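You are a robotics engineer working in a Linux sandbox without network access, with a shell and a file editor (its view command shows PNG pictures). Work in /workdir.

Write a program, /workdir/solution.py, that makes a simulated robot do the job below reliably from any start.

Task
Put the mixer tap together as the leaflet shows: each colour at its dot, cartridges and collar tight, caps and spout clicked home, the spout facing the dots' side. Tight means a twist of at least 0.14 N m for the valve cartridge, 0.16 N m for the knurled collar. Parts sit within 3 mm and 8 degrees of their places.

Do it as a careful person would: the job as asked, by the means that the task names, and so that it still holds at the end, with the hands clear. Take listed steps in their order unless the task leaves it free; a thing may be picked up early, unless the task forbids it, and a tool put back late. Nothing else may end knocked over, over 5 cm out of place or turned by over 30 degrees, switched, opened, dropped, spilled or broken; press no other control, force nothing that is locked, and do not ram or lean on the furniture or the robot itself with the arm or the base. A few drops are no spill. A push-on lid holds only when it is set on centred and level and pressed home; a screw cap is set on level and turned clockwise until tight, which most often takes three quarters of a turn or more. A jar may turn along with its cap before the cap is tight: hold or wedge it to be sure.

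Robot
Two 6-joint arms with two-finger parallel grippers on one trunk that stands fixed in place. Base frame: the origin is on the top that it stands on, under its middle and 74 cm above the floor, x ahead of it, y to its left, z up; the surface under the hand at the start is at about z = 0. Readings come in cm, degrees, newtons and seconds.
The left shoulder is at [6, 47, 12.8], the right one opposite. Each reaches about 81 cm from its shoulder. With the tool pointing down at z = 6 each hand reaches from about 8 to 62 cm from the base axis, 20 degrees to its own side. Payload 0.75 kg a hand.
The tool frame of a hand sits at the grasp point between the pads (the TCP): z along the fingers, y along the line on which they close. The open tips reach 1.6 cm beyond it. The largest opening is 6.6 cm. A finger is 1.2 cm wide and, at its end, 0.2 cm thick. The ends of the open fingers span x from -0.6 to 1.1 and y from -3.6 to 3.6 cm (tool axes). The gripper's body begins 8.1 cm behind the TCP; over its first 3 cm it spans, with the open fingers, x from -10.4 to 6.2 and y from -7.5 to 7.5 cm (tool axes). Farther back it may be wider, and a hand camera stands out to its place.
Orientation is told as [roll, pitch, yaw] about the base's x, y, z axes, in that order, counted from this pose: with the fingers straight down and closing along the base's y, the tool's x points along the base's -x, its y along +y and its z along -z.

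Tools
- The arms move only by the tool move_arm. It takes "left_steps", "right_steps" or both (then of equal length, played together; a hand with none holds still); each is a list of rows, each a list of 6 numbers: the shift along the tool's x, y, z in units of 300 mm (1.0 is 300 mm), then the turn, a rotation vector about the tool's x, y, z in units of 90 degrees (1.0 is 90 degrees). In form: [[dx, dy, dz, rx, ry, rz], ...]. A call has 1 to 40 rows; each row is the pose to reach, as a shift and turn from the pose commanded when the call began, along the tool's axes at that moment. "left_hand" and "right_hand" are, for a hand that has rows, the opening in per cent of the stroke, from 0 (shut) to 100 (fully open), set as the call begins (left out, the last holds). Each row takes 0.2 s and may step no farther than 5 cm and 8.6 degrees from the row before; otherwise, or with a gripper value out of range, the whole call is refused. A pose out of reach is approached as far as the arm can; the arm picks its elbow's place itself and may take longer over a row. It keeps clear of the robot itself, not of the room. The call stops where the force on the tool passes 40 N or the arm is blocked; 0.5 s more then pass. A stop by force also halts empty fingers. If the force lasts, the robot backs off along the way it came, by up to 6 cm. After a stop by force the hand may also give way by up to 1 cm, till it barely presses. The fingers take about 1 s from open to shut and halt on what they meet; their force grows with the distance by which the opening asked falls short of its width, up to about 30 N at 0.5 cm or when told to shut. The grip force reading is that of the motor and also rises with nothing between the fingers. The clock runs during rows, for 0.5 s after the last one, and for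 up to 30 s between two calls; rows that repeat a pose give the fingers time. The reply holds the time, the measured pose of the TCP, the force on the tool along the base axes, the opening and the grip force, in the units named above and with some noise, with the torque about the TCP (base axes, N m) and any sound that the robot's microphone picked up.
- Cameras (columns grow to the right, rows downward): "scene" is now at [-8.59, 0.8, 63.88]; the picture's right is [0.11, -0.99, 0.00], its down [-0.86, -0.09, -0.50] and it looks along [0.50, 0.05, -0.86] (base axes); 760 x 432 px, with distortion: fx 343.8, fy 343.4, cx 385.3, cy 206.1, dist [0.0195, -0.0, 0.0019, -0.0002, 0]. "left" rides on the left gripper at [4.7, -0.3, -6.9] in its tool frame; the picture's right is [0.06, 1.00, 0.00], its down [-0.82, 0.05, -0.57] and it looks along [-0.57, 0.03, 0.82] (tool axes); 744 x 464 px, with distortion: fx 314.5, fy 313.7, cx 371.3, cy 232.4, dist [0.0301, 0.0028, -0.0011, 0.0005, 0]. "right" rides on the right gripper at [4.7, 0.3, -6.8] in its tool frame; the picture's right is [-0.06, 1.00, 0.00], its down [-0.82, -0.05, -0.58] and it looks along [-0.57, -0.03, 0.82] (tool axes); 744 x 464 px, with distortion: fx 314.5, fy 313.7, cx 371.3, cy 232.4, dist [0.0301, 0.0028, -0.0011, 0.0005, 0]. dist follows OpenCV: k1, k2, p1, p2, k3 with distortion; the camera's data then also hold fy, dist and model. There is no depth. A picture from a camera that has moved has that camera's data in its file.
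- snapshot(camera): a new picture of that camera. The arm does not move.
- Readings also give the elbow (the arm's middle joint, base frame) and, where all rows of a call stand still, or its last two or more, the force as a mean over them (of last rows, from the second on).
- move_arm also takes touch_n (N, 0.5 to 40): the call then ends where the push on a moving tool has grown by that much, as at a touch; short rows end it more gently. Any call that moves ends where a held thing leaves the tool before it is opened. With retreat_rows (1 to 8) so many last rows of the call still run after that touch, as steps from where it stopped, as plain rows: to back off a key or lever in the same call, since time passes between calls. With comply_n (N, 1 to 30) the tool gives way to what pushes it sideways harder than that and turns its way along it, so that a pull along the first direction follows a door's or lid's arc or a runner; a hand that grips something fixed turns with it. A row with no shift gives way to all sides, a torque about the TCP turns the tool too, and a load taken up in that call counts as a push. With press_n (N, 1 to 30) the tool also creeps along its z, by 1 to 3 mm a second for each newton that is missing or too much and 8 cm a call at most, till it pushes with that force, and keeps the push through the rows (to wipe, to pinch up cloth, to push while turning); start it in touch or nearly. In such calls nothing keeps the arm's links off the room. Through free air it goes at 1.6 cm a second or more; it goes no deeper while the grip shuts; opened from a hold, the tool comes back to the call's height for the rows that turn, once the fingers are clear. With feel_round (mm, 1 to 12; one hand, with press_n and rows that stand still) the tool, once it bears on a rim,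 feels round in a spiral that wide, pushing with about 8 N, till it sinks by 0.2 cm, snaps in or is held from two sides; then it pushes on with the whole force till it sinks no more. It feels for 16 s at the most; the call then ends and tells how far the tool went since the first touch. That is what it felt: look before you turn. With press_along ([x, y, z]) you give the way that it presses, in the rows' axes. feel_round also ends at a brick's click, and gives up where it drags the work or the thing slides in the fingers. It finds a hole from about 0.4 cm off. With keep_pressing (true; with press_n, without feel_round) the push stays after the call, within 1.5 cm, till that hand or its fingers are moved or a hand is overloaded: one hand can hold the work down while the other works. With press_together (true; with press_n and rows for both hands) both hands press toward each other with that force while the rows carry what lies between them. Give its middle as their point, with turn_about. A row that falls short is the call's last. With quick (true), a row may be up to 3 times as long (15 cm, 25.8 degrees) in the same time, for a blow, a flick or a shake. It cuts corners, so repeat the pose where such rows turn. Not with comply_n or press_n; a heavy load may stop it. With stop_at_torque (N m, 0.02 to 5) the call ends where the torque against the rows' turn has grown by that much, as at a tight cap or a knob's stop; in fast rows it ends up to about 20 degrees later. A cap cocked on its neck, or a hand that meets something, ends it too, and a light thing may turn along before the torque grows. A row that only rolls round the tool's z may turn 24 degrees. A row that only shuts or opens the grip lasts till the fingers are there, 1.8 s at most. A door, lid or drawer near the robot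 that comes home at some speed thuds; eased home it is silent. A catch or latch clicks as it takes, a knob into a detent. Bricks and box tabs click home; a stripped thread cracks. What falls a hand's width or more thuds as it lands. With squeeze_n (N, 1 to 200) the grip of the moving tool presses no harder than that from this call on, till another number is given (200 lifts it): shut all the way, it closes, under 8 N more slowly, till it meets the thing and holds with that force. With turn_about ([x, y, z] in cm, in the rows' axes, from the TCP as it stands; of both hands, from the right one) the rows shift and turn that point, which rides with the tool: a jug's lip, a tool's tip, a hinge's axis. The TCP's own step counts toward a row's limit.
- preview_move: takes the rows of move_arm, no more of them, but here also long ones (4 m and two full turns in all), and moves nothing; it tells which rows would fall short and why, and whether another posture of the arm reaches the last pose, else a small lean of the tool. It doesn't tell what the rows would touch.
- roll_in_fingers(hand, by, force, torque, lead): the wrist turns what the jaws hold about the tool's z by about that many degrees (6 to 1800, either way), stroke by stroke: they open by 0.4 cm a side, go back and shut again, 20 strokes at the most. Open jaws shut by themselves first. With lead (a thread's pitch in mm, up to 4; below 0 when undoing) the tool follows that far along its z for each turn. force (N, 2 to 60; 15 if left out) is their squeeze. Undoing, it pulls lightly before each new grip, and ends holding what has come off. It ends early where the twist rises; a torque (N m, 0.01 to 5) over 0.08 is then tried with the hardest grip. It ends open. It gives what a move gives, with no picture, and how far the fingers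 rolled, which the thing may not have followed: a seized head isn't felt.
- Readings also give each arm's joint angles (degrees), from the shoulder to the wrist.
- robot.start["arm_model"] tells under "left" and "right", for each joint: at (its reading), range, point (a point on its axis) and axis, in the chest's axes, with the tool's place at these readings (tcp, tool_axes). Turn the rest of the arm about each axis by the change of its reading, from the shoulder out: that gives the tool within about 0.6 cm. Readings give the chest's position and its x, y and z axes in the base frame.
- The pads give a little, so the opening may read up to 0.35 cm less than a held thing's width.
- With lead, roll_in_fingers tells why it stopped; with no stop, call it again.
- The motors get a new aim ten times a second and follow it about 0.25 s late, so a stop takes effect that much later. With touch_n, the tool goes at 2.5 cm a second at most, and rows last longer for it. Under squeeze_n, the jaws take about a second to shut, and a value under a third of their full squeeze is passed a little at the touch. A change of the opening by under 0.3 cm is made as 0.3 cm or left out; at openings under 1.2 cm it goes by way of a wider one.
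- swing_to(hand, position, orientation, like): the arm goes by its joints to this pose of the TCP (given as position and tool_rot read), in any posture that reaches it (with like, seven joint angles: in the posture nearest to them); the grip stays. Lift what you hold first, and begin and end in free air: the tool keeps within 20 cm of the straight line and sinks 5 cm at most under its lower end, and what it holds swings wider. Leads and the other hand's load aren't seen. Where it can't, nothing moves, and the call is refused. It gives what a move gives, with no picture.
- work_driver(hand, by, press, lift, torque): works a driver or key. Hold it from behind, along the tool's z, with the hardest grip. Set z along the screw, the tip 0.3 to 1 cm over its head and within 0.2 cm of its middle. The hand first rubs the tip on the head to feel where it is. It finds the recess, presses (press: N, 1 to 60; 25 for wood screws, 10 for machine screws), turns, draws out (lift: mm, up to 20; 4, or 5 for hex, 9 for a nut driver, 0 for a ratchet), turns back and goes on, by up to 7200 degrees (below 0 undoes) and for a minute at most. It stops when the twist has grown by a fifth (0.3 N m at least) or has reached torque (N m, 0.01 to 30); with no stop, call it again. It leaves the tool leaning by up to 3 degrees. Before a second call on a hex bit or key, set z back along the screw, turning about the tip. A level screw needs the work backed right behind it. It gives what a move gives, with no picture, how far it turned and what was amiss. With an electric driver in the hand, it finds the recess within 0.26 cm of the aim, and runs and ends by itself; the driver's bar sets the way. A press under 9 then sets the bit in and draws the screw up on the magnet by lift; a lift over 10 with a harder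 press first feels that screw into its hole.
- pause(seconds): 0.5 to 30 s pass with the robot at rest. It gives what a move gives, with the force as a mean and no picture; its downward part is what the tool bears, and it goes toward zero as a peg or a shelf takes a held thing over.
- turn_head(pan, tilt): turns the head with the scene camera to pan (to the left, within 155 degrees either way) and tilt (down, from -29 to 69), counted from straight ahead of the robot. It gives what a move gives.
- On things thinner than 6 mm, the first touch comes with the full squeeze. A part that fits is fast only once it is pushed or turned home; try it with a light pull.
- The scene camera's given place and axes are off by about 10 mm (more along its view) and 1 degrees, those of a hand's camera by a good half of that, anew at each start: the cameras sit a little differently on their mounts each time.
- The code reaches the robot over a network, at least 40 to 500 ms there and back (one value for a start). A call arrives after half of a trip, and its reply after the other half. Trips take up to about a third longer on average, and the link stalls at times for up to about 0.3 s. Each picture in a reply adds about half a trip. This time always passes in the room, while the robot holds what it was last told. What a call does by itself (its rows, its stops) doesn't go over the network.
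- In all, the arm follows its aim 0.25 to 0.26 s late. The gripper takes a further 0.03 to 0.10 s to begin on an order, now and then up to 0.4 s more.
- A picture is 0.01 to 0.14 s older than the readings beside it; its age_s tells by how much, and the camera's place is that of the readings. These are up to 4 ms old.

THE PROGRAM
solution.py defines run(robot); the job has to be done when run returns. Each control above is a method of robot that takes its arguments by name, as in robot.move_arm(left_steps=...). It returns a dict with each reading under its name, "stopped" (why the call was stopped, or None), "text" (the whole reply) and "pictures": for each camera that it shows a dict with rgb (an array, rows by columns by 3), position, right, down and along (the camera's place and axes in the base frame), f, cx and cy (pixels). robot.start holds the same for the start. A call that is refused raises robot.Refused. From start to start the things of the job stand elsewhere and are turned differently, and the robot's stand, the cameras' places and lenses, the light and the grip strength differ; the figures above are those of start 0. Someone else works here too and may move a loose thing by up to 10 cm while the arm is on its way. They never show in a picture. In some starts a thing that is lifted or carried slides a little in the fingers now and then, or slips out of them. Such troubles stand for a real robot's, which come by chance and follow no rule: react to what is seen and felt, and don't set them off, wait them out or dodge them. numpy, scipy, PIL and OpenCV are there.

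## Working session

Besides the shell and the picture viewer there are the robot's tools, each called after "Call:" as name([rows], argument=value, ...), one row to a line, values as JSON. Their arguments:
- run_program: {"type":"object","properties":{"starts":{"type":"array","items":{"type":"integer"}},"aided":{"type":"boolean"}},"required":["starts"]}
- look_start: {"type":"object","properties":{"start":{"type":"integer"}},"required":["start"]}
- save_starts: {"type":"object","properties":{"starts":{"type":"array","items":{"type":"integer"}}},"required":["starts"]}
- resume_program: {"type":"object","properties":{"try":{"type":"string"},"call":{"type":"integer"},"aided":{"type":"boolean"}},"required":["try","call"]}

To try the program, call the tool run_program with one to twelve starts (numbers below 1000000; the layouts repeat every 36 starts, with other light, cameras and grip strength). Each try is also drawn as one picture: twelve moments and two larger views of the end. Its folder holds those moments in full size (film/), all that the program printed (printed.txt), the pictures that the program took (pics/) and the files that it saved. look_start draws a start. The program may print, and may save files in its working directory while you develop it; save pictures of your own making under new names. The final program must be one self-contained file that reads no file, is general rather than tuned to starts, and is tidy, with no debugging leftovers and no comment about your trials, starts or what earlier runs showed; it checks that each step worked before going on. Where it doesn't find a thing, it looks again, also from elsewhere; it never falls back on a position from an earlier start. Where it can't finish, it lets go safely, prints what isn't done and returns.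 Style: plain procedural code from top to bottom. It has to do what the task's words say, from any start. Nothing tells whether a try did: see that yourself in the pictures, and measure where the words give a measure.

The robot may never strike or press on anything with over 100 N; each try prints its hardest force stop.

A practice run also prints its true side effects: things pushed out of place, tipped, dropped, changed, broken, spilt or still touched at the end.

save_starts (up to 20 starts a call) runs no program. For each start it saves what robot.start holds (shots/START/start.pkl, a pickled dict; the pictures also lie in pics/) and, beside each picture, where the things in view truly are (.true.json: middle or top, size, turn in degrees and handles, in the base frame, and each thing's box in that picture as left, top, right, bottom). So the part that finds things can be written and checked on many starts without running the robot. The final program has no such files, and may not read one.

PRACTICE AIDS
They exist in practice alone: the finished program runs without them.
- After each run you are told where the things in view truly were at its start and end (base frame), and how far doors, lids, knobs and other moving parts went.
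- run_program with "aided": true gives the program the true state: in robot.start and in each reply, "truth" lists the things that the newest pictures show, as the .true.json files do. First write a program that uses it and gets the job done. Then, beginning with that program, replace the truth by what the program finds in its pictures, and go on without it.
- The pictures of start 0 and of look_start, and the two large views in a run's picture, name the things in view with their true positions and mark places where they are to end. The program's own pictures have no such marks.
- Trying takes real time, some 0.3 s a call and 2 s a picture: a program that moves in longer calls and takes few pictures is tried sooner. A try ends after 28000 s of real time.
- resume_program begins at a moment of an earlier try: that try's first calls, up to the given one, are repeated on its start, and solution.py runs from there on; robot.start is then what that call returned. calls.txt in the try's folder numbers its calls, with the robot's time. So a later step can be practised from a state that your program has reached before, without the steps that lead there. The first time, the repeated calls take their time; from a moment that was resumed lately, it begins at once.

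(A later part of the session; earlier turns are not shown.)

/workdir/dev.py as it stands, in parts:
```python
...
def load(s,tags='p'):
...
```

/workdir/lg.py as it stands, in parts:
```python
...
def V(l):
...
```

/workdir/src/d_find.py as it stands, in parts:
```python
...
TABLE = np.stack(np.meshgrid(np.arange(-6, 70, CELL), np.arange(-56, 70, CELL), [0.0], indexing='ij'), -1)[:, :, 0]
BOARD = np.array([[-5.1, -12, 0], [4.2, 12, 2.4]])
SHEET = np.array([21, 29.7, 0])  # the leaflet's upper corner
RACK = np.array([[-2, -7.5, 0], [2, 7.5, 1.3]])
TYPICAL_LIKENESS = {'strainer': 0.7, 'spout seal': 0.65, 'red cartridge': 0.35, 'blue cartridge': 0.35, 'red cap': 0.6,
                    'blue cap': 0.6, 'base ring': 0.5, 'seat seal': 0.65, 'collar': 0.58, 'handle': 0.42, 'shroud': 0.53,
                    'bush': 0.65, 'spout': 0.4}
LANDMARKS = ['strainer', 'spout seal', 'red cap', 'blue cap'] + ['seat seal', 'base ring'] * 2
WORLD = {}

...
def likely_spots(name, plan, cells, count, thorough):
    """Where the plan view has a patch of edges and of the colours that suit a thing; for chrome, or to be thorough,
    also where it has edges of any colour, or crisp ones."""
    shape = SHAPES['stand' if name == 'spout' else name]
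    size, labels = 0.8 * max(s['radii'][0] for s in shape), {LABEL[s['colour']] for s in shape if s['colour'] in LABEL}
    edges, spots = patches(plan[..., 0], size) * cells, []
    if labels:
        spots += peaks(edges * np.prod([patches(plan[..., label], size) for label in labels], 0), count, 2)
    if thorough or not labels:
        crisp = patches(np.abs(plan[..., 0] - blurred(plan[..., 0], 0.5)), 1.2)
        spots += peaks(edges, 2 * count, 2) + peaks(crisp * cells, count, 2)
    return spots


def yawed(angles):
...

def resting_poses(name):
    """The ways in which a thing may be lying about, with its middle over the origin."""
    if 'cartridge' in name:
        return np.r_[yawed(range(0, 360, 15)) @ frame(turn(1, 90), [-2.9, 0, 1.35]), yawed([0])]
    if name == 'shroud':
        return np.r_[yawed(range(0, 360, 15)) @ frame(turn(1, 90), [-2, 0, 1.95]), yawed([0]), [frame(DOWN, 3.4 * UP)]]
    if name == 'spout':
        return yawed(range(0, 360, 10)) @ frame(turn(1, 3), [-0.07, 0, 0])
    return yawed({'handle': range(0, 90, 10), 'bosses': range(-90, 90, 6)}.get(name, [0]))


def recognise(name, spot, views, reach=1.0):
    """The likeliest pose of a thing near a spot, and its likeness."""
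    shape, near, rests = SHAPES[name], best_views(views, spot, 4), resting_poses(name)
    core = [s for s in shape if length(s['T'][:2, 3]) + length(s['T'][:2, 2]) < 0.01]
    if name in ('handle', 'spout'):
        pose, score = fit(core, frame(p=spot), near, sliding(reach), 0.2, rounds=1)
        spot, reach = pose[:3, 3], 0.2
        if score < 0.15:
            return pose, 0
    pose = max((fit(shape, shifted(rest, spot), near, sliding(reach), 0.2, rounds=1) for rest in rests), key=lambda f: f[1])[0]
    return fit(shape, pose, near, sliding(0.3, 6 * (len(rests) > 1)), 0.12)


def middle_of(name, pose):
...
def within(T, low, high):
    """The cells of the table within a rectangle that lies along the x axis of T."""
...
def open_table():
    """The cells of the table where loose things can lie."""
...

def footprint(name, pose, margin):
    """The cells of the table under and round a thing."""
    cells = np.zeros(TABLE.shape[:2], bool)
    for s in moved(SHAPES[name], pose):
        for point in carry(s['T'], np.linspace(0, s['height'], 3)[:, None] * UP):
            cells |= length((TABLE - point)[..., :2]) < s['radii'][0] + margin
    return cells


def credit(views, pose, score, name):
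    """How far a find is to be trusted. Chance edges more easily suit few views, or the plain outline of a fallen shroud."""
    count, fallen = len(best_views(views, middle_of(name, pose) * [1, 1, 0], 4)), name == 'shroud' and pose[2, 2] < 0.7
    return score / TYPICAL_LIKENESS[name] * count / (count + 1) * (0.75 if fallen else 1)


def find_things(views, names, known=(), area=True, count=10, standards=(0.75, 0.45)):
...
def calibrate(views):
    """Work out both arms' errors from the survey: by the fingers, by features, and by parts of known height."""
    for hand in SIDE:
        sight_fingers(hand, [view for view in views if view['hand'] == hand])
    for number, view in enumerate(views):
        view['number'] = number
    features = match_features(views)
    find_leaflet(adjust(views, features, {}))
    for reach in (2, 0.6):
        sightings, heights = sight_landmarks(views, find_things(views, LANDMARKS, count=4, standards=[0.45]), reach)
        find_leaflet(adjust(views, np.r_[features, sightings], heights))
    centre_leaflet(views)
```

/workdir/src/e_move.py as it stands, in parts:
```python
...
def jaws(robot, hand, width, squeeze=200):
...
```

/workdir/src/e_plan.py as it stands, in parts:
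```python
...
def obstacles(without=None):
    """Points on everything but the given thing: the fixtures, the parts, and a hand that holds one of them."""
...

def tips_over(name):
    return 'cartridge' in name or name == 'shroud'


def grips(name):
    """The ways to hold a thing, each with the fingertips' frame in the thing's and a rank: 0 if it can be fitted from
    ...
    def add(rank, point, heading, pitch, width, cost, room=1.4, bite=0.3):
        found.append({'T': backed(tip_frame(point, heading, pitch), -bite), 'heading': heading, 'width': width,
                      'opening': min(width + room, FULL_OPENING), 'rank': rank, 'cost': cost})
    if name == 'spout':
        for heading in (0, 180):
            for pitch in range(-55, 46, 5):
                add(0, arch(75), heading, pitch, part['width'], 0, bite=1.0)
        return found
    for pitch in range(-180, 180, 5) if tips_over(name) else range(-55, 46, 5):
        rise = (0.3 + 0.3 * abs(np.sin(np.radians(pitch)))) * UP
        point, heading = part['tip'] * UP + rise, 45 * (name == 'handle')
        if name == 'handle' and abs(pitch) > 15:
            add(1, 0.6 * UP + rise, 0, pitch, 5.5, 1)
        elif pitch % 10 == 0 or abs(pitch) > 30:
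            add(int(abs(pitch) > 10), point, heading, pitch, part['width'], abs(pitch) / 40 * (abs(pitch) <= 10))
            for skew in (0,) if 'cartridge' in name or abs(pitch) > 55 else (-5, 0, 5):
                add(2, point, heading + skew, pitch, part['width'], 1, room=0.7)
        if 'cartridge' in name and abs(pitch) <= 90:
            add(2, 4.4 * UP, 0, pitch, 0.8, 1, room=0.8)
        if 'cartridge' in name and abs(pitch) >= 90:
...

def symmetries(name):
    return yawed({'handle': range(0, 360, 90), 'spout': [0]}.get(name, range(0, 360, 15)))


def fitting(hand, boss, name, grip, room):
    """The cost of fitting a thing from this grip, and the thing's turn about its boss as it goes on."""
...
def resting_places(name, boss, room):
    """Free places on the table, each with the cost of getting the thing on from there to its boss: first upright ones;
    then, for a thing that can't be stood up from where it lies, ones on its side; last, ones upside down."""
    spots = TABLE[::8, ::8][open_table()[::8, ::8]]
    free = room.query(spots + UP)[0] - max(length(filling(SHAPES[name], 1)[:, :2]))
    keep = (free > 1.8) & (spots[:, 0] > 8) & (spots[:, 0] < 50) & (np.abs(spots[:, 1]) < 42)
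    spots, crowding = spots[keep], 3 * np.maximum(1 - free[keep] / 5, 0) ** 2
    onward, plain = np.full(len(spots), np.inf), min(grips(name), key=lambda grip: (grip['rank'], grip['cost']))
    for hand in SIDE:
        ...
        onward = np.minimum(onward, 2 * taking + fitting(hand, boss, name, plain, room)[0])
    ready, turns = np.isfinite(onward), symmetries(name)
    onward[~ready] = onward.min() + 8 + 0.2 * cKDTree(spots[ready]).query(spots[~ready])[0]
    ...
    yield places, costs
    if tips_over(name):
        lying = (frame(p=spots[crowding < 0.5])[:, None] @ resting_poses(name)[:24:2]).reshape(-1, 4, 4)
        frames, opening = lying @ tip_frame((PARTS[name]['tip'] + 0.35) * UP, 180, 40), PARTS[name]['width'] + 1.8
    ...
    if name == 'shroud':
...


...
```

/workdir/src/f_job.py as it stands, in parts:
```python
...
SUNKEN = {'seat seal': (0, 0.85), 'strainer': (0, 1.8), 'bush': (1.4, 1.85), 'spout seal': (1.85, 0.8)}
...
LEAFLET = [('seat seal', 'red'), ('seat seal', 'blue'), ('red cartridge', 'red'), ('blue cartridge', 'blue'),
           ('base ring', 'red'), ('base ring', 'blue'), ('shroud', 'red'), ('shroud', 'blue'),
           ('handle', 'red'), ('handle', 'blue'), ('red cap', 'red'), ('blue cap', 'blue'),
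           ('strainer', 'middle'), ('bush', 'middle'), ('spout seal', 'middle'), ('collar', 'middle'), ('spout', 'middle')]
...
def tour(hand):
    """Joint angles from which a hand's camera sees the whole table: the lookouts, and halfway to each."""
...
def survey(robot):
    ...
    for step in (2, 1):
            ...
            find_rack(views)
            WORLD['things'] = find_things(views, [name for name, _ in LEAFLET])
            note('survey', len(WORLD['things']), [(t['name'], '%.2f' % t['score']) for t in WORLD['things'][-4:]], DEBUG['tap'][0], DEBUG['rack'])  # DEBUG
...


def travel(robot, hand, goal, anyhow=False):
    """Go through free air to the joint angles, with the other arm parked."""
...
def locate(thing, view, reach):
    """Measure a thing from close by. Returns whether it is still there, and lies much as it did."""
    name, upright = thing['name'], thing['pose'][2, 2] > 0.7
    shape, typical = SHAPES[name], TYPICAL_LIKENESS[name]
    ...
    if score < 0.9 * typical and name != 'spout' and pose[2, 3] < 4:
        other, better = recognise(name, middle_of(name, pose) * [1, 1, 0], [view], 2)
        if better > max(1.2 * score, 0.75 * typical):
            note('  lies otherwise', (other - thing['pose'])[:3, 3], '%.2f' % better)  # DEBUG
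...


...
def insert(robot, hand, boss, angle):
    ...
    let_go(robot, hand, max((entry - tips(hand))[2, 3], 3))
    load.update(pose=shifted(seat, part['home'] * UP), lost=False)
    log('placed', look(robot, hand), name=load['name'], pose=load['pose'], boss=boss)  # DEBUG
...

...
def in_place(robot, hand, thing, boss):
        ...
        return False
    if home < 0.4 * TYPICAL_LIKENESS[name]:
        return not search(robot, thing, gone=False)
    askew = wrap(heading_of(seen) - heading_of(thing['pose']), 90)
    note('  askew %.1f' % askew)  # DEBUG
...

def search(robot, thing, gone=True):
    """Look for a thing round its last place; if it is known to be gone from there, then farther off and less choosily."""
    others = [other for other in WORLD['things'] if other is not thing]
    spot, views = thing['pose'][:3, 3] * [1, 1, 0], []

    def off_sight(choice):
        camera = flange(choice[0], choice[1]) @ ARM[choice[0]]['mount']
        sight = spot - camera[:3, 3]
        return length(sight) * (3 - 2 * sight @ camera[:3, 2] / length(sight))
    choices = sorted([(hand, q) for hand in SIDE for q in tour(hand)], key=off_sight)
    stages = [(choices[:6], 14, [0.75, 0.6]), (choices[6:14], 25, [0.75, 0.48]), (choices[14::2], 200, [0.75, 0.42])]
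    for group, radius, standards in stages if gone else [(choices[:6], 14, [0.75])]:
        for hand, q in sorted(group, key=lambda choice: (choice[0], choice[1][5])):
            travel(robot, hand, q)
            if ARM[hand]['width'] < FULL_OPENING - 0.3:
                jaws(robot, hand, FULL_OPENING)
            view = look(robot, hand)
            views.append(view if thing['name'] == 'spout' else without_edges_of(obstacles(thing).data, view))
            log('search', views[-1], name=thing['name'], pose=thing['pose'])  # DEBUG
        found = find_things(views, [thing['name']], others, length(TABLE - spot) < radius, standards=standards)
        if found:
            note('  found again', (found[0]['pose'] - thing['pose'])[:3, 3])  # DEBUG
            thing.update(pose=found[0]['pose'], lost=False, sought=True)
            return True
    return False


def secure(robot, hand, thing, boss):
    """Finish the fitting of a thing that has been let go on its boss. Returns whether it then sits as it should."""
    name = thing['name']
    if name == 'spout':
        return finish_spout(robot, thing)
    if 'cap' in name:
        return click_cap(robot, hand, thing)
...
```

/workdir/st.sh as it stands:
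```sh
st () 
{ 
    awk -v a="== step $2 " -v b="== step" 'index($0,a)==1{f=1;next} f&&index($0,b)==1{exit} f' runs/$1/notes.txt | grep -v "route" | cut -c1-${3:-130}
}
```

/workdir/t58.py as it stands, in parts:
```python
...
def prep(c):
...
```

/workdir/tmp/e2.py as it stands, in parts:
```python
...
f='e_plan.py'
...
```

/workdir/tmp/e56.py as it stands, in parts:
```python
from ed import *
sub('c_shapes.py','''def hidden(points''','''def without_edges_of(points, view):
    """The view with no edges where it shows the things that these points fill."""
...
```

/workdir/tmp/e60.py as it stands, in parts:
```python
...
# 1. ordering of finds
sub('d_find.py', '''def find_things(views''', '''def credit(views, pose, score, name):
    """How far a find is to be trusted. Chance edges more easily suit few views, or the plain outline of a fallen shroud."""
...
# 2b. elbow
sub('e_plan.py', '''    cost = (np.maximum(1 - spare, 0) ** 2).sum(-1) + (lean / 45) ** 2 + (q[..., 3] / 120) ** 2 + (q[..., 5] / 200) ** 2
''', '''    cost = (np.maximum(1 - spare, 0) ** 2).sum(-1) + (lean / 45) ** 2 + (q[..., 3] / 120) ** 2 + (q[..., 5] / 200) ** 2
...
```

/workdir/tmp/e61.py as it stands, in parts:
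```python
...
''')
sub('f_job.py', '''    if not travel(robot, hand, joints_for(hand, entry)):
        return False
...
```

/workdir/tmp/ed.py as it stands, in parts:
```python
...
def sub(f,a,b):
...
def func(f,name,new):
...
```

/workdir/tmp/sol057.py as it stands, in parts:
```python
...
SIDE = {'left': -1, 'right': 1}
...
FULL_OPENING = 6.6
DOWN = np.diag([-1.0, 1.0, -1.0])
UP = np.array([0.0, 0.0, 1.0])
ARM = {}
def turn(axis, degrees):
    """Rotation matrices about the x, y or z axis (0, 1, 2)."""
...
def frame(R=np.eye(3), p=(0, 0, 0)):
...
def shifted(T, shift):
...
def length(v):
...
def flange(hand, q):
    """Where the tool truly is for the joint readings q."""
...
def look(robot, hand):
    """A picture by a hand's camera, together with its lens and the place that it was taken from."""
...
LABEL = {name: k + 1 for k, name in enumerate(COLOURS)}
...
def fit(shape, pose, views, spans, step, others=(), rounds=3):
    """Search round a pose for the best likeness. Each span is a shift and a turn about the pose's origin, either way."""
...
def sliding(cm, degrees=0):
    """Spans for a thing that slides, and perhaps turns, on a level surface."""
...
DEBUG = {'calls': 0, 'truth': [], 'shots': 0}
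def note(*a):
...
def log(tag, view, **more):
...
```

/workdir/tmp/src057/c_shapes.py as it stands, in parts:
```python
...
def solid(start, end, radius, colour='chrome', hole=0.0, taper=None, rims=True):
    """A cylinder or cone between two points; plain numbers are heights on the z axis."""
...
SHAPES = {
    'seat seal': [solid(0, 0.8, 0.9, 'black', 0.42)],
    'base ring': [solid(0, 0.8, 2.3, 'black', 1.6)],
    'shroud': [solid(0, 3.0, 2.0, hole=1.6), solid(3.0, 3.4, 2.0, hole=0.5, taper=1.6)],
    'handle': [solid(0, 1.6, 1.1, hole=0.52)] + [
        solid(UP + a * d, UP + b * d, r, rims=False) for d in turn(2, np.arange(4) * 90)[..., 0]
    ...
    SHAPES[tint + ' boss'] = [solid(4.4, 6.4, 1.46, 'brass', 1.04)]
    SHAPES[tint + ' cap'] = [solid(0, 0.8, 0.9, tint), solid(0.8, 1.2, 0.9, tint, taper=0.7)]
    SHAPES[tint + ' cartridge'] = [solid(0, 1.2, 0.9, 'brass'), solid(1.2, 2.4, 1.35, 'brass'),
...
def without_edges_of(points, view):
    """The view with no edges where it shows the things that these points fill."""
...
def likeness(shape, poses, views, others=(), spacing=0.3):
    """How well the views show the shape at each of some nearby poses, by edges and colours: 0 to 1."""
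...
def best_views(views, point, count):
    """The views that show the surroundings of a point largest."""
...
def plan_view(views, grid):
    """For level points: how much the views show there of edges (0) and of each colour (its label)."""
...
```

View /workdir/tmp/m.png

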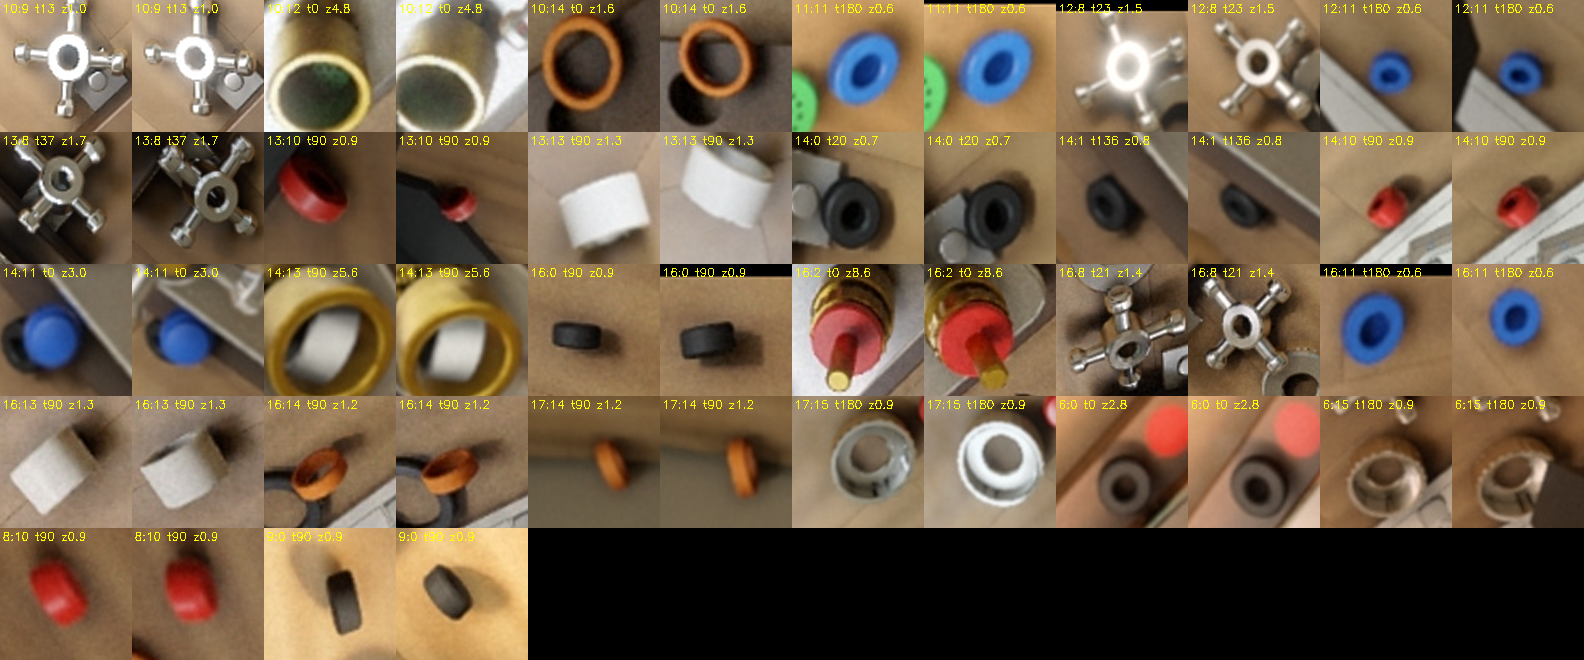

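```bash
cd /workdir && . ./st.sh; st 062_start16 2 200 | grep -v route | head -30; echo; st 062_start17 10 200 | grep -v route | head -40; echo; st 062_start14 12 200 | grep -v route | head -40
```

```text
red cartridge red left [51.31 14.29] cost 7.7 head 132 pitch 35 w 2.7 ('relay', array([37.2, 30.4,  0. ]))
  locate [-0.05  0.12  0.  ] 0.44
  locate [ 0.08 -0.08  0.  ] 0.39
  at [ 0.09 -0.01  0.06]
  shut 2.59 [ 0.13 -0.03  0.06] elbow 104
  square -0.06 0.65
  in hand [0. 0. 0.] 1.03 w 2.59 [36.9, 31.1, 5.8] tilt 1 yaw 60.0
red cartridge red left [37.2 30.4] cost 0.0 head -30 pitch 0 w 2.7 
  locate [-0.06  0.02  0.  ] 0.65
  locate [0.04 0.   0.  ] 0.52
  at [0.06 0.02 0.02]
  shut 2.59 [ 0.03 -0.02  0.01] elbow 116
  square -0.01 0.70
  TEST DROP red cartridge [-0.22  7.86  7.89] [(array([-0.  ,  8.13,  8.6 ]), 0), (array([14.07, 30.87,  1.4 ]), 90)] 365
  DROPPED red cartridge [34.28 10.23  7.89] 0.76 366
  DROPPED red cartridge [34.27 10.23  8.68] 0.0 370
STOP left ['stopped in row 4 (left hand): the held thing left the tool; the commanded pose is now the measured one']
  NOT DONE red cartridge red

red cap red left [23.64 -8.92] cost 0.9 head -90 pitch -10 w 1.8 
  locate [-0.06 -0.03  0.  ] 0.54
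  locate [0.02 0.03 0.  ] 0.58
  at [ 0.    0.05 -0.03]
  shut 1.68 [-0.04  0.07 -0.04] elbow 55
  square 0.04 0.70
   ['heard: thud'] call 1199
  TEST DROP red cap [ 0.2   5.52 12.82] [(array([9.71, 6.08, 0.6 ]), 0), (array([-10.84,  11.  ,   0.6 ]), 0)] 1202
  DROPPED red cap [30.   14.02 12.84] 0.0 1203
  placed [39.5, 14.7, 0.6] tilt 0 yaw 108.0
  press 0.5 [ 0.05 -0.1  -0.13] [ 2.4 -2.1  0.7] [ 0.1   0.16 -0.02]
  press 0.9 [ 0.08 -0.08 -0.43] [ 1.2 -1.2  1.9] [0.17 0.14 0.01]
  press 1.3 [ 0.05 -0.04 -0.61] [ 2.1 -2.9 11.8] [0.2  0.17 0.01]
  press 1.7 [ 0.05 -0.03 -0.61] [ 0.4 -0.4 15.8] [ 0.29  0.17 -0.02]
  press 2.1 [ 0.06 -0.04 -0.61] [-0.7  2.2 18.4] [ 0.33  0.23 -0.06]
  press 2.5 [ 0.05 -0.04 -0.61] [-2.1  4.6 25.6] [0.43 0.26 0.05]
  press 2.9 [ 0.06 -0.04 -0.61] [-3.5  5.5 32.7] [ 0.49  0.29 -0.02]
  placed [39.5, 14.7, 0.6] tilt 0 yaw 108.0
red cap red left [29.76 15.97] cost 5.6 head -29 pitch 0 w 1.8 ('relay', array([22.8, 30.4,  0. ]))
  locate [-0.25  0.18  0.  ] 0.16
  FAILED [29.76 15.86 15.74] 
  NOT DONE red cap red

strainer middle left [17.98 42.14] cost 5.5 head -30 pitch 35 w 2.5 ('relay', array([18. , 32.8,  0. ]))
  locate [0.   0.05 0.  ] 0.80
  locate [-0.02  0.02  0.  ] 0.75
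  at [-0.09  0.03  0.  ]
  shut 2.38 [-0.09  0.06  0.  ] elbow 141
  square -0.00 0.70
  in hand [0. 0. 0.] 0.98 w 2.38 [17.5, 33.0, 3.3] tilt 0 yaw 64.0
strainer middle left [18.  32.8] cost 1.0 head -135 pitch -10 w 2.5 
  locate [ 0.05 -0.1   0.  ] 0.71
  locate [0.   0.06 0.  ] 0.68
  at [ 0.02 -0.03  0.05]
  shut 2.38 [ 0.02 -0.    0.03] elbow 151
  square -0.03 0.70
   ['heard: thud'] call 1566
  TEST DROP strainer [ 3.87 14.33 16.13] [(array([ 4.63, 17.71,  0.4 ]), 180)] 1569
  DROPPED strainer [28.84 12.11 16.15] 0.0 1570
  found again [1.28 3.17 0.  ]
strainer middle left [30.12 15.28] cost 0.2 head -15 pitch 0 w 2.5 
  locate [0.   0.07 0.  ] 0.77
  locate [-0.02  0.04  0.  ] 0.73
  at [-0.03  0.1   0.02]
  shut 2.38 [-0.02  0.14  0.  ] elbow 106
  square -0.00 0.70
  DROPPED strainer [29.17  7.18 12.38] 0.0 1604
STOP left ['stopped in row 4 (left hand): the held thing left the tool; the commanded pose is now the measured one']
  found again [1.31 5.2  0.  ]
strainer middle left [30.48 12.39] cost 0.5 head -90 pitch -10 w 2.5 
  locate [-0.13 -0.21  0.  ] 0.24
  locate [ 0.18 -0.38  0.  ] 0.24
  at [-0.07  0.1   0.02]
  shut 0.74 [-0.05  0.04  0.01] elbow 105
  FAILED [30.56 11.69  0.46] 
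strainer middle left [30.52 11.79] cost 2.5 head -135 pitch -10 w 2.5 
  locate [-0.74  0.78  0.  ] 0.13
  FAILED [31.19 12.34  5.35] 
  NOT DONE strainer middle
```

```bash
cd /workdir && cp -r src src_e61 && cat > tmp/e62.py <<'EOF'
from ed import *
sub('c_shapes.py',"[solid(0, 0.8, 0.9, tint), solid(0.8","[solid(0, 0.8, 0.9, tint, 0.47), solid(0.8")
func('d_find.py','resting_poses','''
def height_of(name):
    return SHAPES[name][-1]['T'][2, 3] + SHAPES[name][-1]['height']


def upside_down(name):
    return frame(DOWN, height_of(name) * UP)


def on_its_side(name):
    radius = max(s['radii'][0] for s in SHAPES[name])
    return yawed(range(0, 180 if name in REVERSIBLE else 360, 15)) @ frame(turn(1, 90), [-height_of(name) / 2, 0, radius])


def resting_poses(name, fallen):
    """The ways in which a thing may be lying about, with its middle over the origin. After a fall there are more."""
    if name == 'spout':
        return yawed(range(0, 360, 10)) @ frame(turn(1, 3), [-0.07, 0, 0])
    poses = list(yawed({'handle': range(0, 90, 10), 'bosses': range(-90, 90, 6)}.get(name, [0])))
    if 'cartridge' in name or fallen and name not in STEADY:
        poses += list(on_its_side(name))
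    return poses + [upside_down(name)] * (fallen and name in CUPPED)
''')
sub('d_find.py',"WORLD = {}","""STEADY = ['base ring', 'handle', 'spout']  # these don't come to rest on their side
REVERSIBLE = ['seat seal', 'strainer', 'bush', 'spout seal']
CUPPED = ['shroud', 'red cap', 'blue cap', 'collar']
WORLD = {}""")
sub('d_find.py',"def recognise(name, spot, views, reach=1.0):","def recognise(name, spot, views, reach, fallen=False):")
sub('d_find.py',"best_views(views, spot, 4), resting_poses(name)","best_views(views, spot, 4), resting_poses(name, fallen)")
EOF
PYTHONPATH=tmp python3 tmp/e62.py && cat > t60.py <<'EOF'
from t58 import *
part=int(sys.argv[1]); out=[]
for k,c in enumerate(C):
    if k%2!=part: continue
    t0=time.time()
    thing,others,t=prep(c); name=c['name']
    raw=[V(l) for l in c['views']]; pts=obstacles(thing).data; masked=[without_edges_of(pts,v) for v in raw]
    spot=c['views'][0]['pose'][:3,3]*[1,1,0]; radius={6:14,14:25}.get(len(raw),200)
    cells=open_table()&(length(TABLE-spot)<radius)
    for o in others: cells&=~footprint(o['name'],o['pose'],0.3)
    level=3.2 if name=='shroud' else 1.1; rows=[]
    spots=[(s,'m') for s in likely_spots(name,plan_view(masked,TABLE+level*UP),cells,5,True)]+[(s,'r') for s in likely_spots(name,plan_view(raw,TABLE+level*UP),cells,5,False)]
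    seen=[]
    for s,tag in spots:
        if any(length(s-u)<0.7 for u in seen): continue
        seen.append(s)
        pose,sc=recognise(name,s,raw,1.8,True); m=middle_of(name,pose); near=best_views(masked,m*[1,1,0],4)
        rows.append(dict(tag=tag,k=len(seen),spot=s,pose=pose,raw=sc/TYPICAL_LIKENESS[name],masked=likeness(SHAPES[name],pose[None],near,(),.15)[0]/TYPICAL_LIKENESS[name],n=len(near),true=bool(t) and length((m-t['centre'])[:2])<1.3,
                         apart=min(length((m-middle_of(o['name'],o['pose']))[:2]) for o in others)))
    out.append(dict(key='%s:%d'%(c['d'][14:],c['s']),name=name,t=t,rows=rows,nv=len(raw),inarea=bool(t) and length((np.array(t['centre'])-spot)[:2])<radius))
    print(out[-1]['key'],name,len(rows),'%.0f s'%(time.time()-t0),flush=True)
    pickle.dump(out,open('tmp/bench%d.pkl'%part,'wb'))
EOF
export OMP_NUM_THREADS=1 OPENBLAS_NUM_THREADS=1; (timeout 570 python3 t60.py 0 > tmp/b0.txt 2>&1 &) ; timeout 570 python3 t60.py 1 > tmp/b1.txt 2>&1; wc -l tmp/b0.txt tmp/b1.txt; tail -n 12 tmp/b1.txt
```

```text
  60 tmp/b0.txt
  56 tmp/b1.txt
 116 total
17:9 handle 14 4 s
17:11 blue cap 11 7 s
17:13 bush 13 6 s
17:15 collar 25 24 s
6:1 seat seal 17 8 s
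6:6 shroud 28 26 s
6:8 handle 25 8 s
6:10 red cap 13 8 s
6:12 strainer 13 5 s
6:14 spout seal 17 6 s
8:0 seat seal 14 5 s
8:3 blue cartridge 12 12 s
```

```bash
cd /workdir && cat > t61.py <<'EOF'
import pickle,numpy as np
B=pickle.load(open('tmp/bench0.pkl','rb'))+pickle.load(open('tmp/bench1.pkl','rb'))
til=lambda p:round(np.degrees(np.arccos(np.clip(p[2,2],-1,1))))
for name in sorted({b['name'].split()[-1] if 'seal' not in b['name'] else b['name'] for b in B}):
    R=[b for b in B if b['name'].endswith(name)]
    G=sorted([(r['raw'],r['masked'],r['n'],til(r['pose']),r['apart'],b['key']) for b in R for r in b['rows'] if not r['true']],reverse=True)
    print('==',name,len(R),'ghosts:',' | '.join('%.2f/%.2f n%d t%d a%.1f %s'%g for g in G[:5]),' maxmasked %.2f'%max(g[1] for g in G))
    good=[]
    for b in R:
        t=b['t']; T=sorted([r for r in b['rows'] if r['true']],key=lambda r:-r['raw'])
        if not t: continue
        if not T: print('    ',b['key'],'MISS',t['centre'],t['tilt'],'' if b['inarea'] else 'outside'); continue
        r=T[0]; tt=t['tilt']; sym=name in('seat seal','strainer','bush','spout seal','ring','handle')
        wrong=abs((min(tt,180-tt) if sym else tt)-til(r['pose']))>10
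        if r['raw']<0.75 or wrong or r['k']>8 or r['apart']<2.3 or til(r['pose'])>0: print('    ',b['key'],'%.2f/%.2f n%d k%d%s tilt %d vs %d z%.1f apart %.1f'%(r['raw'],r['masked'],r['n'],r['k'],r['tag'],til(r['pose']),tt,t['centre'][2],r['apart']),'WRONG'*int(wrong))
        else: good.append(r['raw'])
    print('     fine',len(good))
EOF
python3 t61.py
```

```text
== bush 8 ghosts: 0.52/0.00 n4 t0 a1.3 16:13 | 0.52/0.00 n4 t90 a6.2 12:13 | 0.47/0.00 n4 t90 a6.1 17:13 | 0.47/0.32 n4 t90 a7.7 13:13 | 0.47/0.32 n4 t90 a7.7 13:13  maxmasked 0.34
     16:13 0.62/0.62 n4 k1m tilt 90 vs 90 z1.3 apart 6.5 
     11:13 1.17/1.17 n4 k10m tilt 0 vs 180 z0.7 apart 8.2 
     12:13 MISS [-47.7, 46.9, -73.3] 180 
     13:13 0.86/0.87 n4 k2m tilt 90 vs 90 z1.3 apart 11.1 
     14:13 MISS [24.5, -2.0, 5.6] 90 
     fine 2
== cap 17 ghosts: 1.08/1.07 n4 t0 a12.0 17:11 | 1.08/1.07 n4 t0 a12.0 17:11 | 1.01/0.85 n4 t0 a5.6 6:11 | 1.00/1.00 n4 t0 a11.8 6:10 | 1.00/1.00 n4 t0 a11.8 6:10  maxmasked 1.07
     12:10 0.69/0.53 n4 k13r tilt 0 vs 0 z0.6 apart 5.8 
     13:10 0.90/0.09 n2 k1m tilt 90 vs 90 z0.9 apart 26.3 
     14:10 0.77/0.27 n4 k1m tilt 90 vs 90 z0.9 apart 18.3 
     16:11 1.40/1.38 n4 k10m tilt 180 vs 180 z0.6 apart 3.4 
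     17:10 1.08/0.17 n4 k1m tilt 0 vs 0 z0.6 apart 1.1 
     11:11 1.04/1.03 n4 k1m tilt 0 vs 180 z0.6 apart 2.8 WRONG
     12:11 1.15/0.65 n4 k1m tilt 180 vs 180 z0.6 apart 6.0 
     13:11 1.16/1.12 n4 k12m tilt 0 vs 0 z0.6 apart 10.0 
     14:11 MISS [28.4, -6.3, 3.0] 0 
     17:11 MISS [39.5, 14.7, 0.6] 0 outside
     fine 5
== cartridge 7 ghosts: 1.38/1.36 n4 t90 a6.7 16:3 | 1.38/1.36 n4 t90 a6.7 16:3 | 1.38/1.36 n4 t90 a6.7 16:3 | 1.38/1.36 n4 t90 a6.7 16:3 | 0.94/0.00 n4 t90 a0.0 16:2  maxmasked 1.36
     11:3 0.96/0.93 n4 k6m tilt 90 vs 90 z1.4 apart 5.9 
     14:2 1.12/1.10 n4 k4m tilt 90 vs 90 z1.4 apart 11.8 
     16:2 MISS [34.5, 10.5, 8.6] 0 
     17:2 1.39/1.04 n4 k2m tilt 90 vs 90 z1.4 apart 3.6 
     12:3 1.28/0.92 n3 k11m tilt 90 vs 90 z1.4 apart 12.6 
     16:3 0.19/0.18 n4 k6m tilt 90 vs 90 z1.4 apart 5.2 
     8:3 0.97/0.59 n3 k2m tilt 90 vs 80 z1.6 apart 3.1 
     fine 0
== collar 6 ghosts: 0.62/0.01 n4 t90 a3.5 6:15 | 0.61/0.00 n4 t90 a0.5 10:15 | 0.60/0.00 n4 t0 a0.2 10:15 | 0.59/0.00 n4 t90 a3.8 10:15 | 0.59/0.00 n4 t0 a6.1 17:15  maxmasked 0.50
     6:15 1.03/0.59 n4 k1m tilt 180 vs 180 z0.9 apart 5.8 
     14:15 1.22/0.98 n4 k11m tilt 0 vs 0 z0.9 apart 11.2 
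     17:15 0.97/0.97 n4 k2m tilt 180 vs 180 z0.9 apart 10.7 
     fine 3
== handle 17 ghosts: 1.27/0.37 n4 t0 a0.9 6:8 | 1.27/0.37 n4 t0 a0.9 6:8 | 1.27/0.37 n4 t0 a0.9 6:8 | 1.27/0.36 n4 t0 a0.9 6:8 | 0.86/0.86 n2 t0 a14.8 6:9  maxmasked 0.86
     12:8 0.98/0.77 n4 k11m tilt 0 vs 23 z1.5 apart 3.7 WRONG
     13:8 0.85/0.42 n4 k15r tilt 0 vs 37 z1.7 apart 4.4 WRONG
     16:9 1.11/1.11 n4 k16r tilt 0 vs 180 z0.8 apart 8.5 
     8:9 1.13/1.13 n4 k11m tilt 0 vs 180 z0.8 apart 9.9 
     10:9 1.23/0.77 n4 k11m tilt 0 vs 13 z1.0 apart 7.7 WRONG
     11:9 0.97/0.97 n4 k12m tilt 0 vs 180 z0.8 apart 5.2 
     12:9 1.06/1.00 n4 k22r tilt 0 vs 180 z0.8 apart 7.1 
     16:8 0.80/0.72 n4 k12m tilt 0 vs 21 z1.4 apart 4.1 WRONG
     17:9 1.18/1.18 n4 k12m tilt 0 vs 180 z0.8 apart 23.6 
     fine 6
== ring 14 ghosts: 1.62/1.62 n4 t0 a11.5 10:5 | 1.62/1.62 n4 t0 a11.5 10:5 | 1.62/1.62 n4 t0 a11.5 10:5 | 1.62/1.62 n4 t0 a11.5 10:5 | 1.62/1.62 n4 t0 a11.5 10:5  maxmasked 1.62
     12:4 0.41/0.37 n3 k1m tilt 0 vs 180 z0.4 apart 16.9 
     13:5 1.25/0.84 n4 k17r tilt 0 vs 180 z0.4 apart 4.6 
     14:5 0.99/0.88 n4 k13r tilt 0 vs 0 z0.4 apart 8.3 
     12:5 1.46/1.46 n4 k11m tilt 0 vs 0 z0.4 apart 9.7 
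     16:5 MISS [13.6, -6.2, 0.4] 0 outside
     fine 8
== seat seal 18 ghosts: 1.23/0.00 n4 t0 a0.1 16:0 | 1.07/0.00 n4 t0 a0.0 14:0 | 0.88/0.00 n4 t0 a0.0 6:0 | 0.84/0.00 n4 t0 a0.1 13:0 | 0.76/0.00 n3 t90 a1.9 13:1  maxmasked 0.22
     13:1 0.89/0.55 n4 k15r tilt 0 vs 180 z0.4 apart 3.0 
     14:0 1.12/0.61 n4 k1m tilt 0 vs 20 z0.7 apart 9.0 WRONG
     16:0 0.71/0.71 n4 k1m tilt 90 vs 90 z0.9 apart 11.0 
     6:0 MISS [30.6, 8.3, 2.8] 0 
     12:0 0.87/0.80 n3 k11m tilt 0 vs 180 z0.4 apart 5.2 
     14:1 0.50/0.34 n4 k1m tilt 0 vs 136 z0.8 apart 4.1 WRONG
     6:1 1.10/0.92 n4 k1m tilt 0 vs 0 z0.4 apart 2.1 
     8:0 1.21/1.21 n4 k12m tilt 0 vs 180 z0.4 apart 13.5 
     fine 9
== shroud 14 ghosts: 1.10/1.10 n4 t180 a9.1 10:6 | 1.10/1.10 n4 t180 a9.1 10:6 | 1.10/1.10 n4 t180 a9.1 10:6 | 1.10/1.10 n4 t180 a9.1 10:6 | 1.10/1.10 n4 t180 a9.1 10:6  maxmasked 1.10
     11:6 1.03/0.62 n4 k11m tilt 0 vs 0 z1.7 apart 15.7 
     8:7 1.10/1.10 n4 k4m tilt 180 vs 180 z1.7 apart 11.0 
     10:7 0.97/0.97 n4 k13m tilt 0 vs 0 z1.7 apart 6.7 
     11:7 MISS [5.0, -4.6, 1.9] 91 
     14:7 MISS [-3.1, -31.6, 1.7] 0 outside
     17:7 1.03/1.03 n4 k12m tilt 0 vs 0 z1.7 apart 9.7 
     fine 4
== spout seal 7 ghosts: 0.72/0.64 n4 t0 a4.6 6:14 | 0.72/0.64 n4 t0 a4.6 6:14 | 0.72/0.64 n4 t0 a4.6 6:14 | 0.66/0.66 n4 t0 a4.6 6:14 | 0.66/0.66 n4 t0 a4.6 6:14  maxmasked 0.66
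     10:14 1.06/0.00 n4 k22r tilt 0 vs 0 z1.6 apart 14.6 
     12:14 1.05/1.05 n4 k10m tilt 0 vs 0 z0.4 apart 9.2 
     13:14 0.52/0.52 n4 k4m tilt 0 vs 0 z0.4 apart 20.3 
     14:14 1.31/0.85 n4 k13r tilt 0 vs 180 z0.4 apart 8.0 
     17:14 0.81/0.81 n4 k1m tilt 90 vs 90 z1.2 apart 36.0 
     16:14 0.84/0.79 n4 k1m tilt 90 vs 90 z1.2 apart 15.5 
     fine 0
== strainer 8 ghosts: 0.30/0.29 n4 t0 a17.6 12:12 | 0.30/0.29 n4 t0 a17.6 12:12 | 0.30/0.29 n4 t0 a17.6 12:12 | 0.29/0.29 n4 t0 a17.6 12:12 | 0.27/0.09 n4 t0 a1.5 12:12  maxmasked 0.29
     10:12 MISS [34.6, 3.0, 4.8] 0 
     12:12 1.01/0.58 n4 k15r tilt 0 vs 180 z0.4 apart 8.1 
     17:12 1.06/0.64 n4 k13r tilt 0 vs 0 z0.4 apart 15.1 
     16:12 0.44/0.33 n4 k21r tilt 0 vs 0 z0.4 apart 7.7 
     fine 3
```

```bash
cd /workdir && cat > t62.py <<'EOF'
from t58 import *
for c in C:
    name=c['name']
    if name not in CUPPED: continue
    thing,others,t=prep(c); raw=[V(l) for l in c['views']]
    for t in c['truth']:
        if t['foot_top_z'][0]!=0 or 10<t['tilt']<170: continue
        p=np.array(t['centre'])*[1,1,0]; near=best_views(raw,p,4)
        if len(near)<3 or any(length((middle_of(o['name'],o['pose'])-p)[:2])<2 for o in others): continue
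        s=[fit(SHAPES[name],fit(SHAPES[name],shifted(r,p),near,sliding(1.2),.2,rounds=1)[0],near,sliding(.3),.12)[1]/TYPICAL_LIKENESS[name] for r in (np.eye(4),upside_down(name))]
        if max(s)>.5: print(name.split()[-1],t['tilt'],'%.2f %.2f ratio %.2f'%(*s,s[1]/s[0]),'%s:%d'%(c['d'][14:],c['s']))
EOF
python3 t62.py | sort
```

```text
cap 0 0.68 0.39 ratio 0.57 12:10
cap 0 0.85 0.67 ratio 0.79 9:10
cap 0 0.92 0.60 ratio 0.65 11:10
cap 0 1.04 0.95 ratio 0.91 16:10
cap 0 1.05 0.73 ratio 0.70 10:10
cap 0 1.06 0.72 ratio 0.68 17:11
cap 0 1.07 0.80 ratio 0.74 10:11
cap 0 1.14 0.72 ratio 0.63 13:11
cap 0 1.28 0.97 ratio 0.76 8:11
cap 180 1.03 1.08 ratio 1.04 11:11
cap 180 1.19 1.16 ratio 0.97 12:11
cap 180 1.31 1.38 ratio 1.05 16:11
collar 0 0.95 0.73 ratio 0.77 13:15
collar 0 1.03 0.61 ratio 0.59 10:15
collar 0 1.05 0.85 ratio 0.81 11:15
collar 0 1.09 0.92 ratio 0.85 8:15
collar 0 1.22 0.78 ratio 0.64 14:15
collar 180 0.64 0.97 ratio 1.51 6:15
collar 180 0.68 0.97 ratio 1.43 17:15
shroud 0 0.96 0.66 ratio 0.68 16:7
shroud 0 0.97 0.54 ratio 0.55 12:6
shroud 0 0.97 0.62 ratio 0.63 10:7
shroud 0 1.00 0.60 ratio 0.60 17:6
shroud 0 1.03 0.58 ratio 0.56 12:7
shroud 0 1.03 0.63 ratio 0.61 17:7
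shroud 0 1.03 0.68 ratio 0.66 11:6
shroud 180 0.46 0.81 ratio 1.76 9:7
shroud 180 0.59 0.88 ratio 1.49 8:6
shroud 180 0.75 1.04 ratio 1.38 8:7
```

```bash
cd /workdir && cat > tmp/e63.py <<'EOF'
from ed import *
func('d_find.py','on_its_side','''
def on_its_side(name):
    return yawed(range(0, 180 if name in REVERSIBLE else 360, 15)) @ frame(turn(1, 90), [-height_of(name) / 2, 0, radius_of(name)])
''')
sub('d_find.py',"def upside_down(name):","""def radius_of(name):
    return max(s['radii'][0] for s in SHAPES[name])


def upside_down(name):""")
sub('d_find.py',"""    shape = SHAPES['stand' if name == 'spout' else name]
    size, labels = 0.8 * max(s['radii'][0] for s in shape), {LABEL[s['colour']] for s in shape if s['colour'] in LABEL}
""","""    name = 'stand' if name == 'spout' else name
    size, labels = 0.8 * radius_of(name), {LABEL[s['colour']] for s in SHAPES[name] if s['colour'] in LABEL}
""")
func('d_find.py','resting_poses','''
def resting_poses(name, fallen):
    """The ways in which a thing may lie about, each at several turns, with its middle over the origin."""
    if name == 'spout':
        return [yawed(range(0, 360, 10)) @ frame(turn(1, 3), [-0.07, 0, 0])]
    ways = [yawed({'handle': range(0, 90, 10), 'bosses': range(-90, 90, 6)}.get(name, [0]))]
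    if 'cartridge' in name or fallen and name not in STEADY:
        ways.append(on_its_side(name))
    return ways + [[upside_down(name)]] * (fallen and name in CUPPED)
''')
func('d_find.py','recognise','''
def recognise(name, spot, views, reach, fallen=False):
    """The likeliest pose of a thing near a spot, and its likeness."""
    shape, near, fits = SHAPES[name], best_views(views, spot, 4), []
    core = [s for s in shape if length(s['T'][:2, 3]) + length(s['T'][:2, 2]) < 0.01]
    if name in ('handle', 'spout'):
        pose, score = fit(core, frame(p=spot), near, sliding(reach), 0.2, rounds=1)
        spot, reach = pose[:3, 3], 0.2
        if score < 0.15:
            return pose, 0
    for rests in resting_poses(name, fallen):
        pose = max((fit(shape, shifted(rest, spot), near, sliding(reach), 0.2, rounds=1) for rest in rests), key=lambda f: f[1])[0]
        fits.append(fit(shape, pose, near, sliding(0.3, 6 * (len(rests) > 1)), 0.12))
    return max(fits, key=lambda f: f[1] * (1.07 if f[0][2, 2] < -0.7 else 1))  # an upturned cap suits both outlines
''')
func('d_find.py','credit','''
def credit(views, pose, score, name):
    """How far a find is to be trusted: chance edges more easily suit few views."""
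    count = len(best_views(views, middle_of(name, pose) * [1, 1, 0], 4))
    return score / TYPICAL_LIKENESS[name] * count / (count + 1)
''')
func('d_find.py','find_things','''
def find_things(views, names, area, standards, known=(), count=10, floor=0):
    """Search an area for things of these names: first for those that show clearly, then more thoroughly, and to the
    second standard of likeness, for the rest. Among known things, the missing ones may have fallen. Returns the finds."""
    missing, found, plans, tries = list(names), list(known), {}, []
    for thorough, standard in enumerate(standards):
        cells = area & ~np.any([footprint(thing['name'], thing['pose']) for thing in found], 0)
        for name in dict.fromkeys(missing):
            level = floor + (3.2 if name == 'shroud' else 1.1)
            if level not in plans:
                plans[level] = plan_view(views, TABLE + level * UP)
            spots = likely_spots(name, plans[level], cells, count, thorough)
            tries += [(*recognise(name, spot + floor * UP, views, 1.8, bool(known)), name) for spot in spots]
        DEBUG['tries'] = tries  # DEBUG
        for pose, score, name in sorted(tries, key=lambda t: -credit(views, *t)):
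            apart = all(length((middle_of(name, pose) - middle_of(thing['name'], thing['pose']))[:2])
                        > max(radius_of(name), radius_of(thing['name'])) + 0.8 for thing in found)
            if name in missing and apart and score > standard * TYPICAL_LIKENESS[name]:
                found.append({'name': name, 'pose': pose})
                found[-1]['score'] = score / TYPICAL_LIKENESS[name]  # DEBUG
                missing.remove(name)
    return found[len(known):]
''')
sub('d_find.py',"def footprint(name, pose, margin):","def footprint(name, pose):")
sub('d_find.py',"< s['radii'][0] + margin","< s['radii'][0] + 0.3")
sub('d_find.py',"find_things(views, LANDMARKS, count=4, standards=[0.45])","find_things(views, LANDMARKS, open_table(), [0.45], count=4)")
sub('d_find.py',"RACK = np.array([[-2, -7.5, 0], [2, 7.5, 1.3]])","RACK = np.array([[-2, -7.5, 0], [2, 7.5, 1.2]])")
sub('f_job.py',"find_things(views, [name for name, _ in LEAFLET])","find_things(views, [name for name, _ in LEAFLET], open_table(), [0.75, 0.45])")
sub('f_job.py',"name, upright = thing['name'], thing['pose'][2, 2] > 0.7","name, upright = thing['name'], abs(thing['pose'][2, 2]) > 0.7")
sub('f_job.py',"[view], 2)\n","[view], 2, 'held' in thing)\n")
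# planning
s=open('src/e_plan.py').read()
s=s.replace('''def tips_over(name):
    return 'cartridge' in name or name == 'shroud'


''','')
open('src/e_plan.py','w').write(s)
sub('e_plan.py',"""    for pitch in range(-180, 180, 5) if tips_over(name) else range(-55, 46, 5):
        rise = (0.3 + 0.3 * abs(np.sin(np.radians(pitch)))) * UP
        point, heading = part['tip'] * UP + rise, 45 * (name == 'handle')
""","""    for pitch in range(-55, 46, 5) if name in STEADY else range(-90, 91, 5) if name in REVERSIBLE else range(-180, 180, 5):
        rise = (0.3 + 0.3 * abs(np.sin(np.radians(pitch)))) * UP
        point, heading = part['tip'] * UP + rise, 45 * (name == 'handle')
        if abs(pitch) > 55:  # the thing lies, or is upturned: the fingertips keep back from its top
            point = np.minimum(point, np.maximum((height_of(name) - 0.25) * UP - rise, 0.4 * UP))
""")
func('e_plan.py','symmetries','''
def symmetries(name):
    turns = yawed({'handle': range(0, 360, 90), 'spout': [0]}.get(name, range(0, 360, 15)))
    return np.r_[turns, turns @ upside_down(name)] if name in REVERSIBLE else turns
''')
sub('e_plan.py',"np.isfinite(onward), symmetries(name)","np.isfinite(onward), symmetries(name)[:24]")
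sub('e_plan.py',"    if tips_over(name):\n","    if name not in STEADY:\n")
sub('e_plan.py',"resting_poses(name)[:24:2]","on_its_side(name)[::2]")
sub('e_plan.py',"""    if name == 'shroud':
        yield places @ resting_poses(name)[-1], costs + 16""","""    if name in CUPPED:
        yield places @ upside_down(name), costs + 16""")
func('f_job.py','search','''
def search(robot, thing, gone=True):
    """Look for a thing round its last place, and farther off if it fell. If it is known to be gone from there, a poorer
    likeness will do where no other thing accounts for it, and it may lie on the board or the rack."""
    name, others = thing['name'], [other for other in WORLD['things'] if other is not thing]
    spot, known, views, masked, found = thing['pose'][:3, 3] * [1, 1, 0], obstacles(thing).data, [], [], []

    def off_sight(choice):
        camera = flange(choice[0], choice[1]) @ ARM[choice[0]]['mount']
        sight = spot - camera[:3, 3]
        return length(sight) * (3 - 2 * sight @ camera[:3, 2] / length(sight))
    choices = sorted([(hand, q) for hand in SIDE for q in tour(hand)], key=off_sight)
    stages = [(choices[:6], 14, 0.6), (choices[6:14], 25, 0.48), (choices[14::2], 200, 0.42)]
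    for group, radius, standard in stages if gone or thing['fell'] else stages[:1]:
        for hand, q in sorted(group, key=lambda choice: (choice[0], choice[1][5])):
            travel(robot, hand, q)
            if ARM[hand]['width'] < FULL_OPENING - 0.3:
                jaws(robot, hand, FULL_OPENING)
            views.append(look(robot, hand))
            masked.append(views[-1] if name == 'spout' else without_edges_of(known, views[-1]))
            log('search', views[-1], name=name, pose=thing['pose'])  # DEBUG
        area = open_table() & (length(TABLE - spot) < radius)
        found = (find_things(views, [name], area, [0.8], others)
                 or find_things(masked, [name], area, [0.75, standard if gone else 0.7], others))
        if found:
            break
    for fixture, corners in (('tap', BOARD), ('rack', RACK)) if gone else ():
        found = found or find_things(views, [name], within(WORLD[fixture], *corners[:, :2]), [0.75, 0.6], others, floor=corners[1, 2])
    if found:
        note('  found again', (found[0]['pose'] - thing['pose'])[:3, 3], 'up %.1f' % found[0]['pose'][2, 2], '%.2f' % found[0]['score'], len(views))  # DEBUG
        thing.update(pose=found[0]['pose'], lost=False, sought=True)
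    return bool(found)
''')
sub('f_job.py',"load.update(pose=shifted(seat, part['home'] * UP), lost=False)","load.update(pose=shifted(seat, part['home'] * UP), lost=False, fell=not down)")
sub('f_job.py',"""    if home < 0.4 * TYPICAL_LIKENESS[name]:
        return not search(robot, thing, gone=False)
""","""    unclear = home < 0.4 * TYPICAL_LIKENESS[name]
    if unclear and name not in SUNKEN:
        thing['lost'] = True
        return False
    if (unclear or thing['fell']) and search(robot, thing, gone=False):
        return False
""")
EOF
PYTHONPATH=tmp python3 tmp/e63.py && grep -n "find_things\|resting_poses\|tips_over\|recognise(" src/*.py
```

```text
src/d_find.py:71:def resting_poses(name, fallen):
src/d_find.py:81:def recognise(name, spot, views, reach, fallen=False):
src/d_find.py:90:    for rests in resting_poses(name, fallen):
src/d_find.py:165:    tap, score = max((recognise('bosses', spot, views, 1.6) for spot in peaks(brass, 7, 4)), key=lambda f: f[1])
src/d_find.py:208:def find_things(views, names, area, standards, known=(), count=10, floor=0):
src/d_find.py:219:            tries += [(*recognise(name, spot + floor * UP, views, 1.8, bool(known)), name) for spot in spots]
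src/d_find.py:240:        sightings, heights = sight_landmarks(views, find_things(views, LANDMARKS, open_table(), [0.45], count=4), reach)
src/f_job.py:65:            WORLD['things'] = find_things(views, [name for name, _ in LEAFLET], open_table(), [0.75, 0.45])
src/f_job.py:130:        other, better = recognise(name, middle_of(name, pose) * [1, 1, 0], [view], 2, 'held' in thing)
src/f_job.py:504:        found = (find_things(views, [name], area, [0.8], others)
src/f_job.py:505:                 or find_things(masked, [name], area, [0.75, standard if gone else 0.7], others))
src/f_job.py:509:        found = found or find_things(views, [name], within(WORLD[fixture], *corners[:, :2]), [0.75, 0.6], others, floor=corners[1, 2])
```

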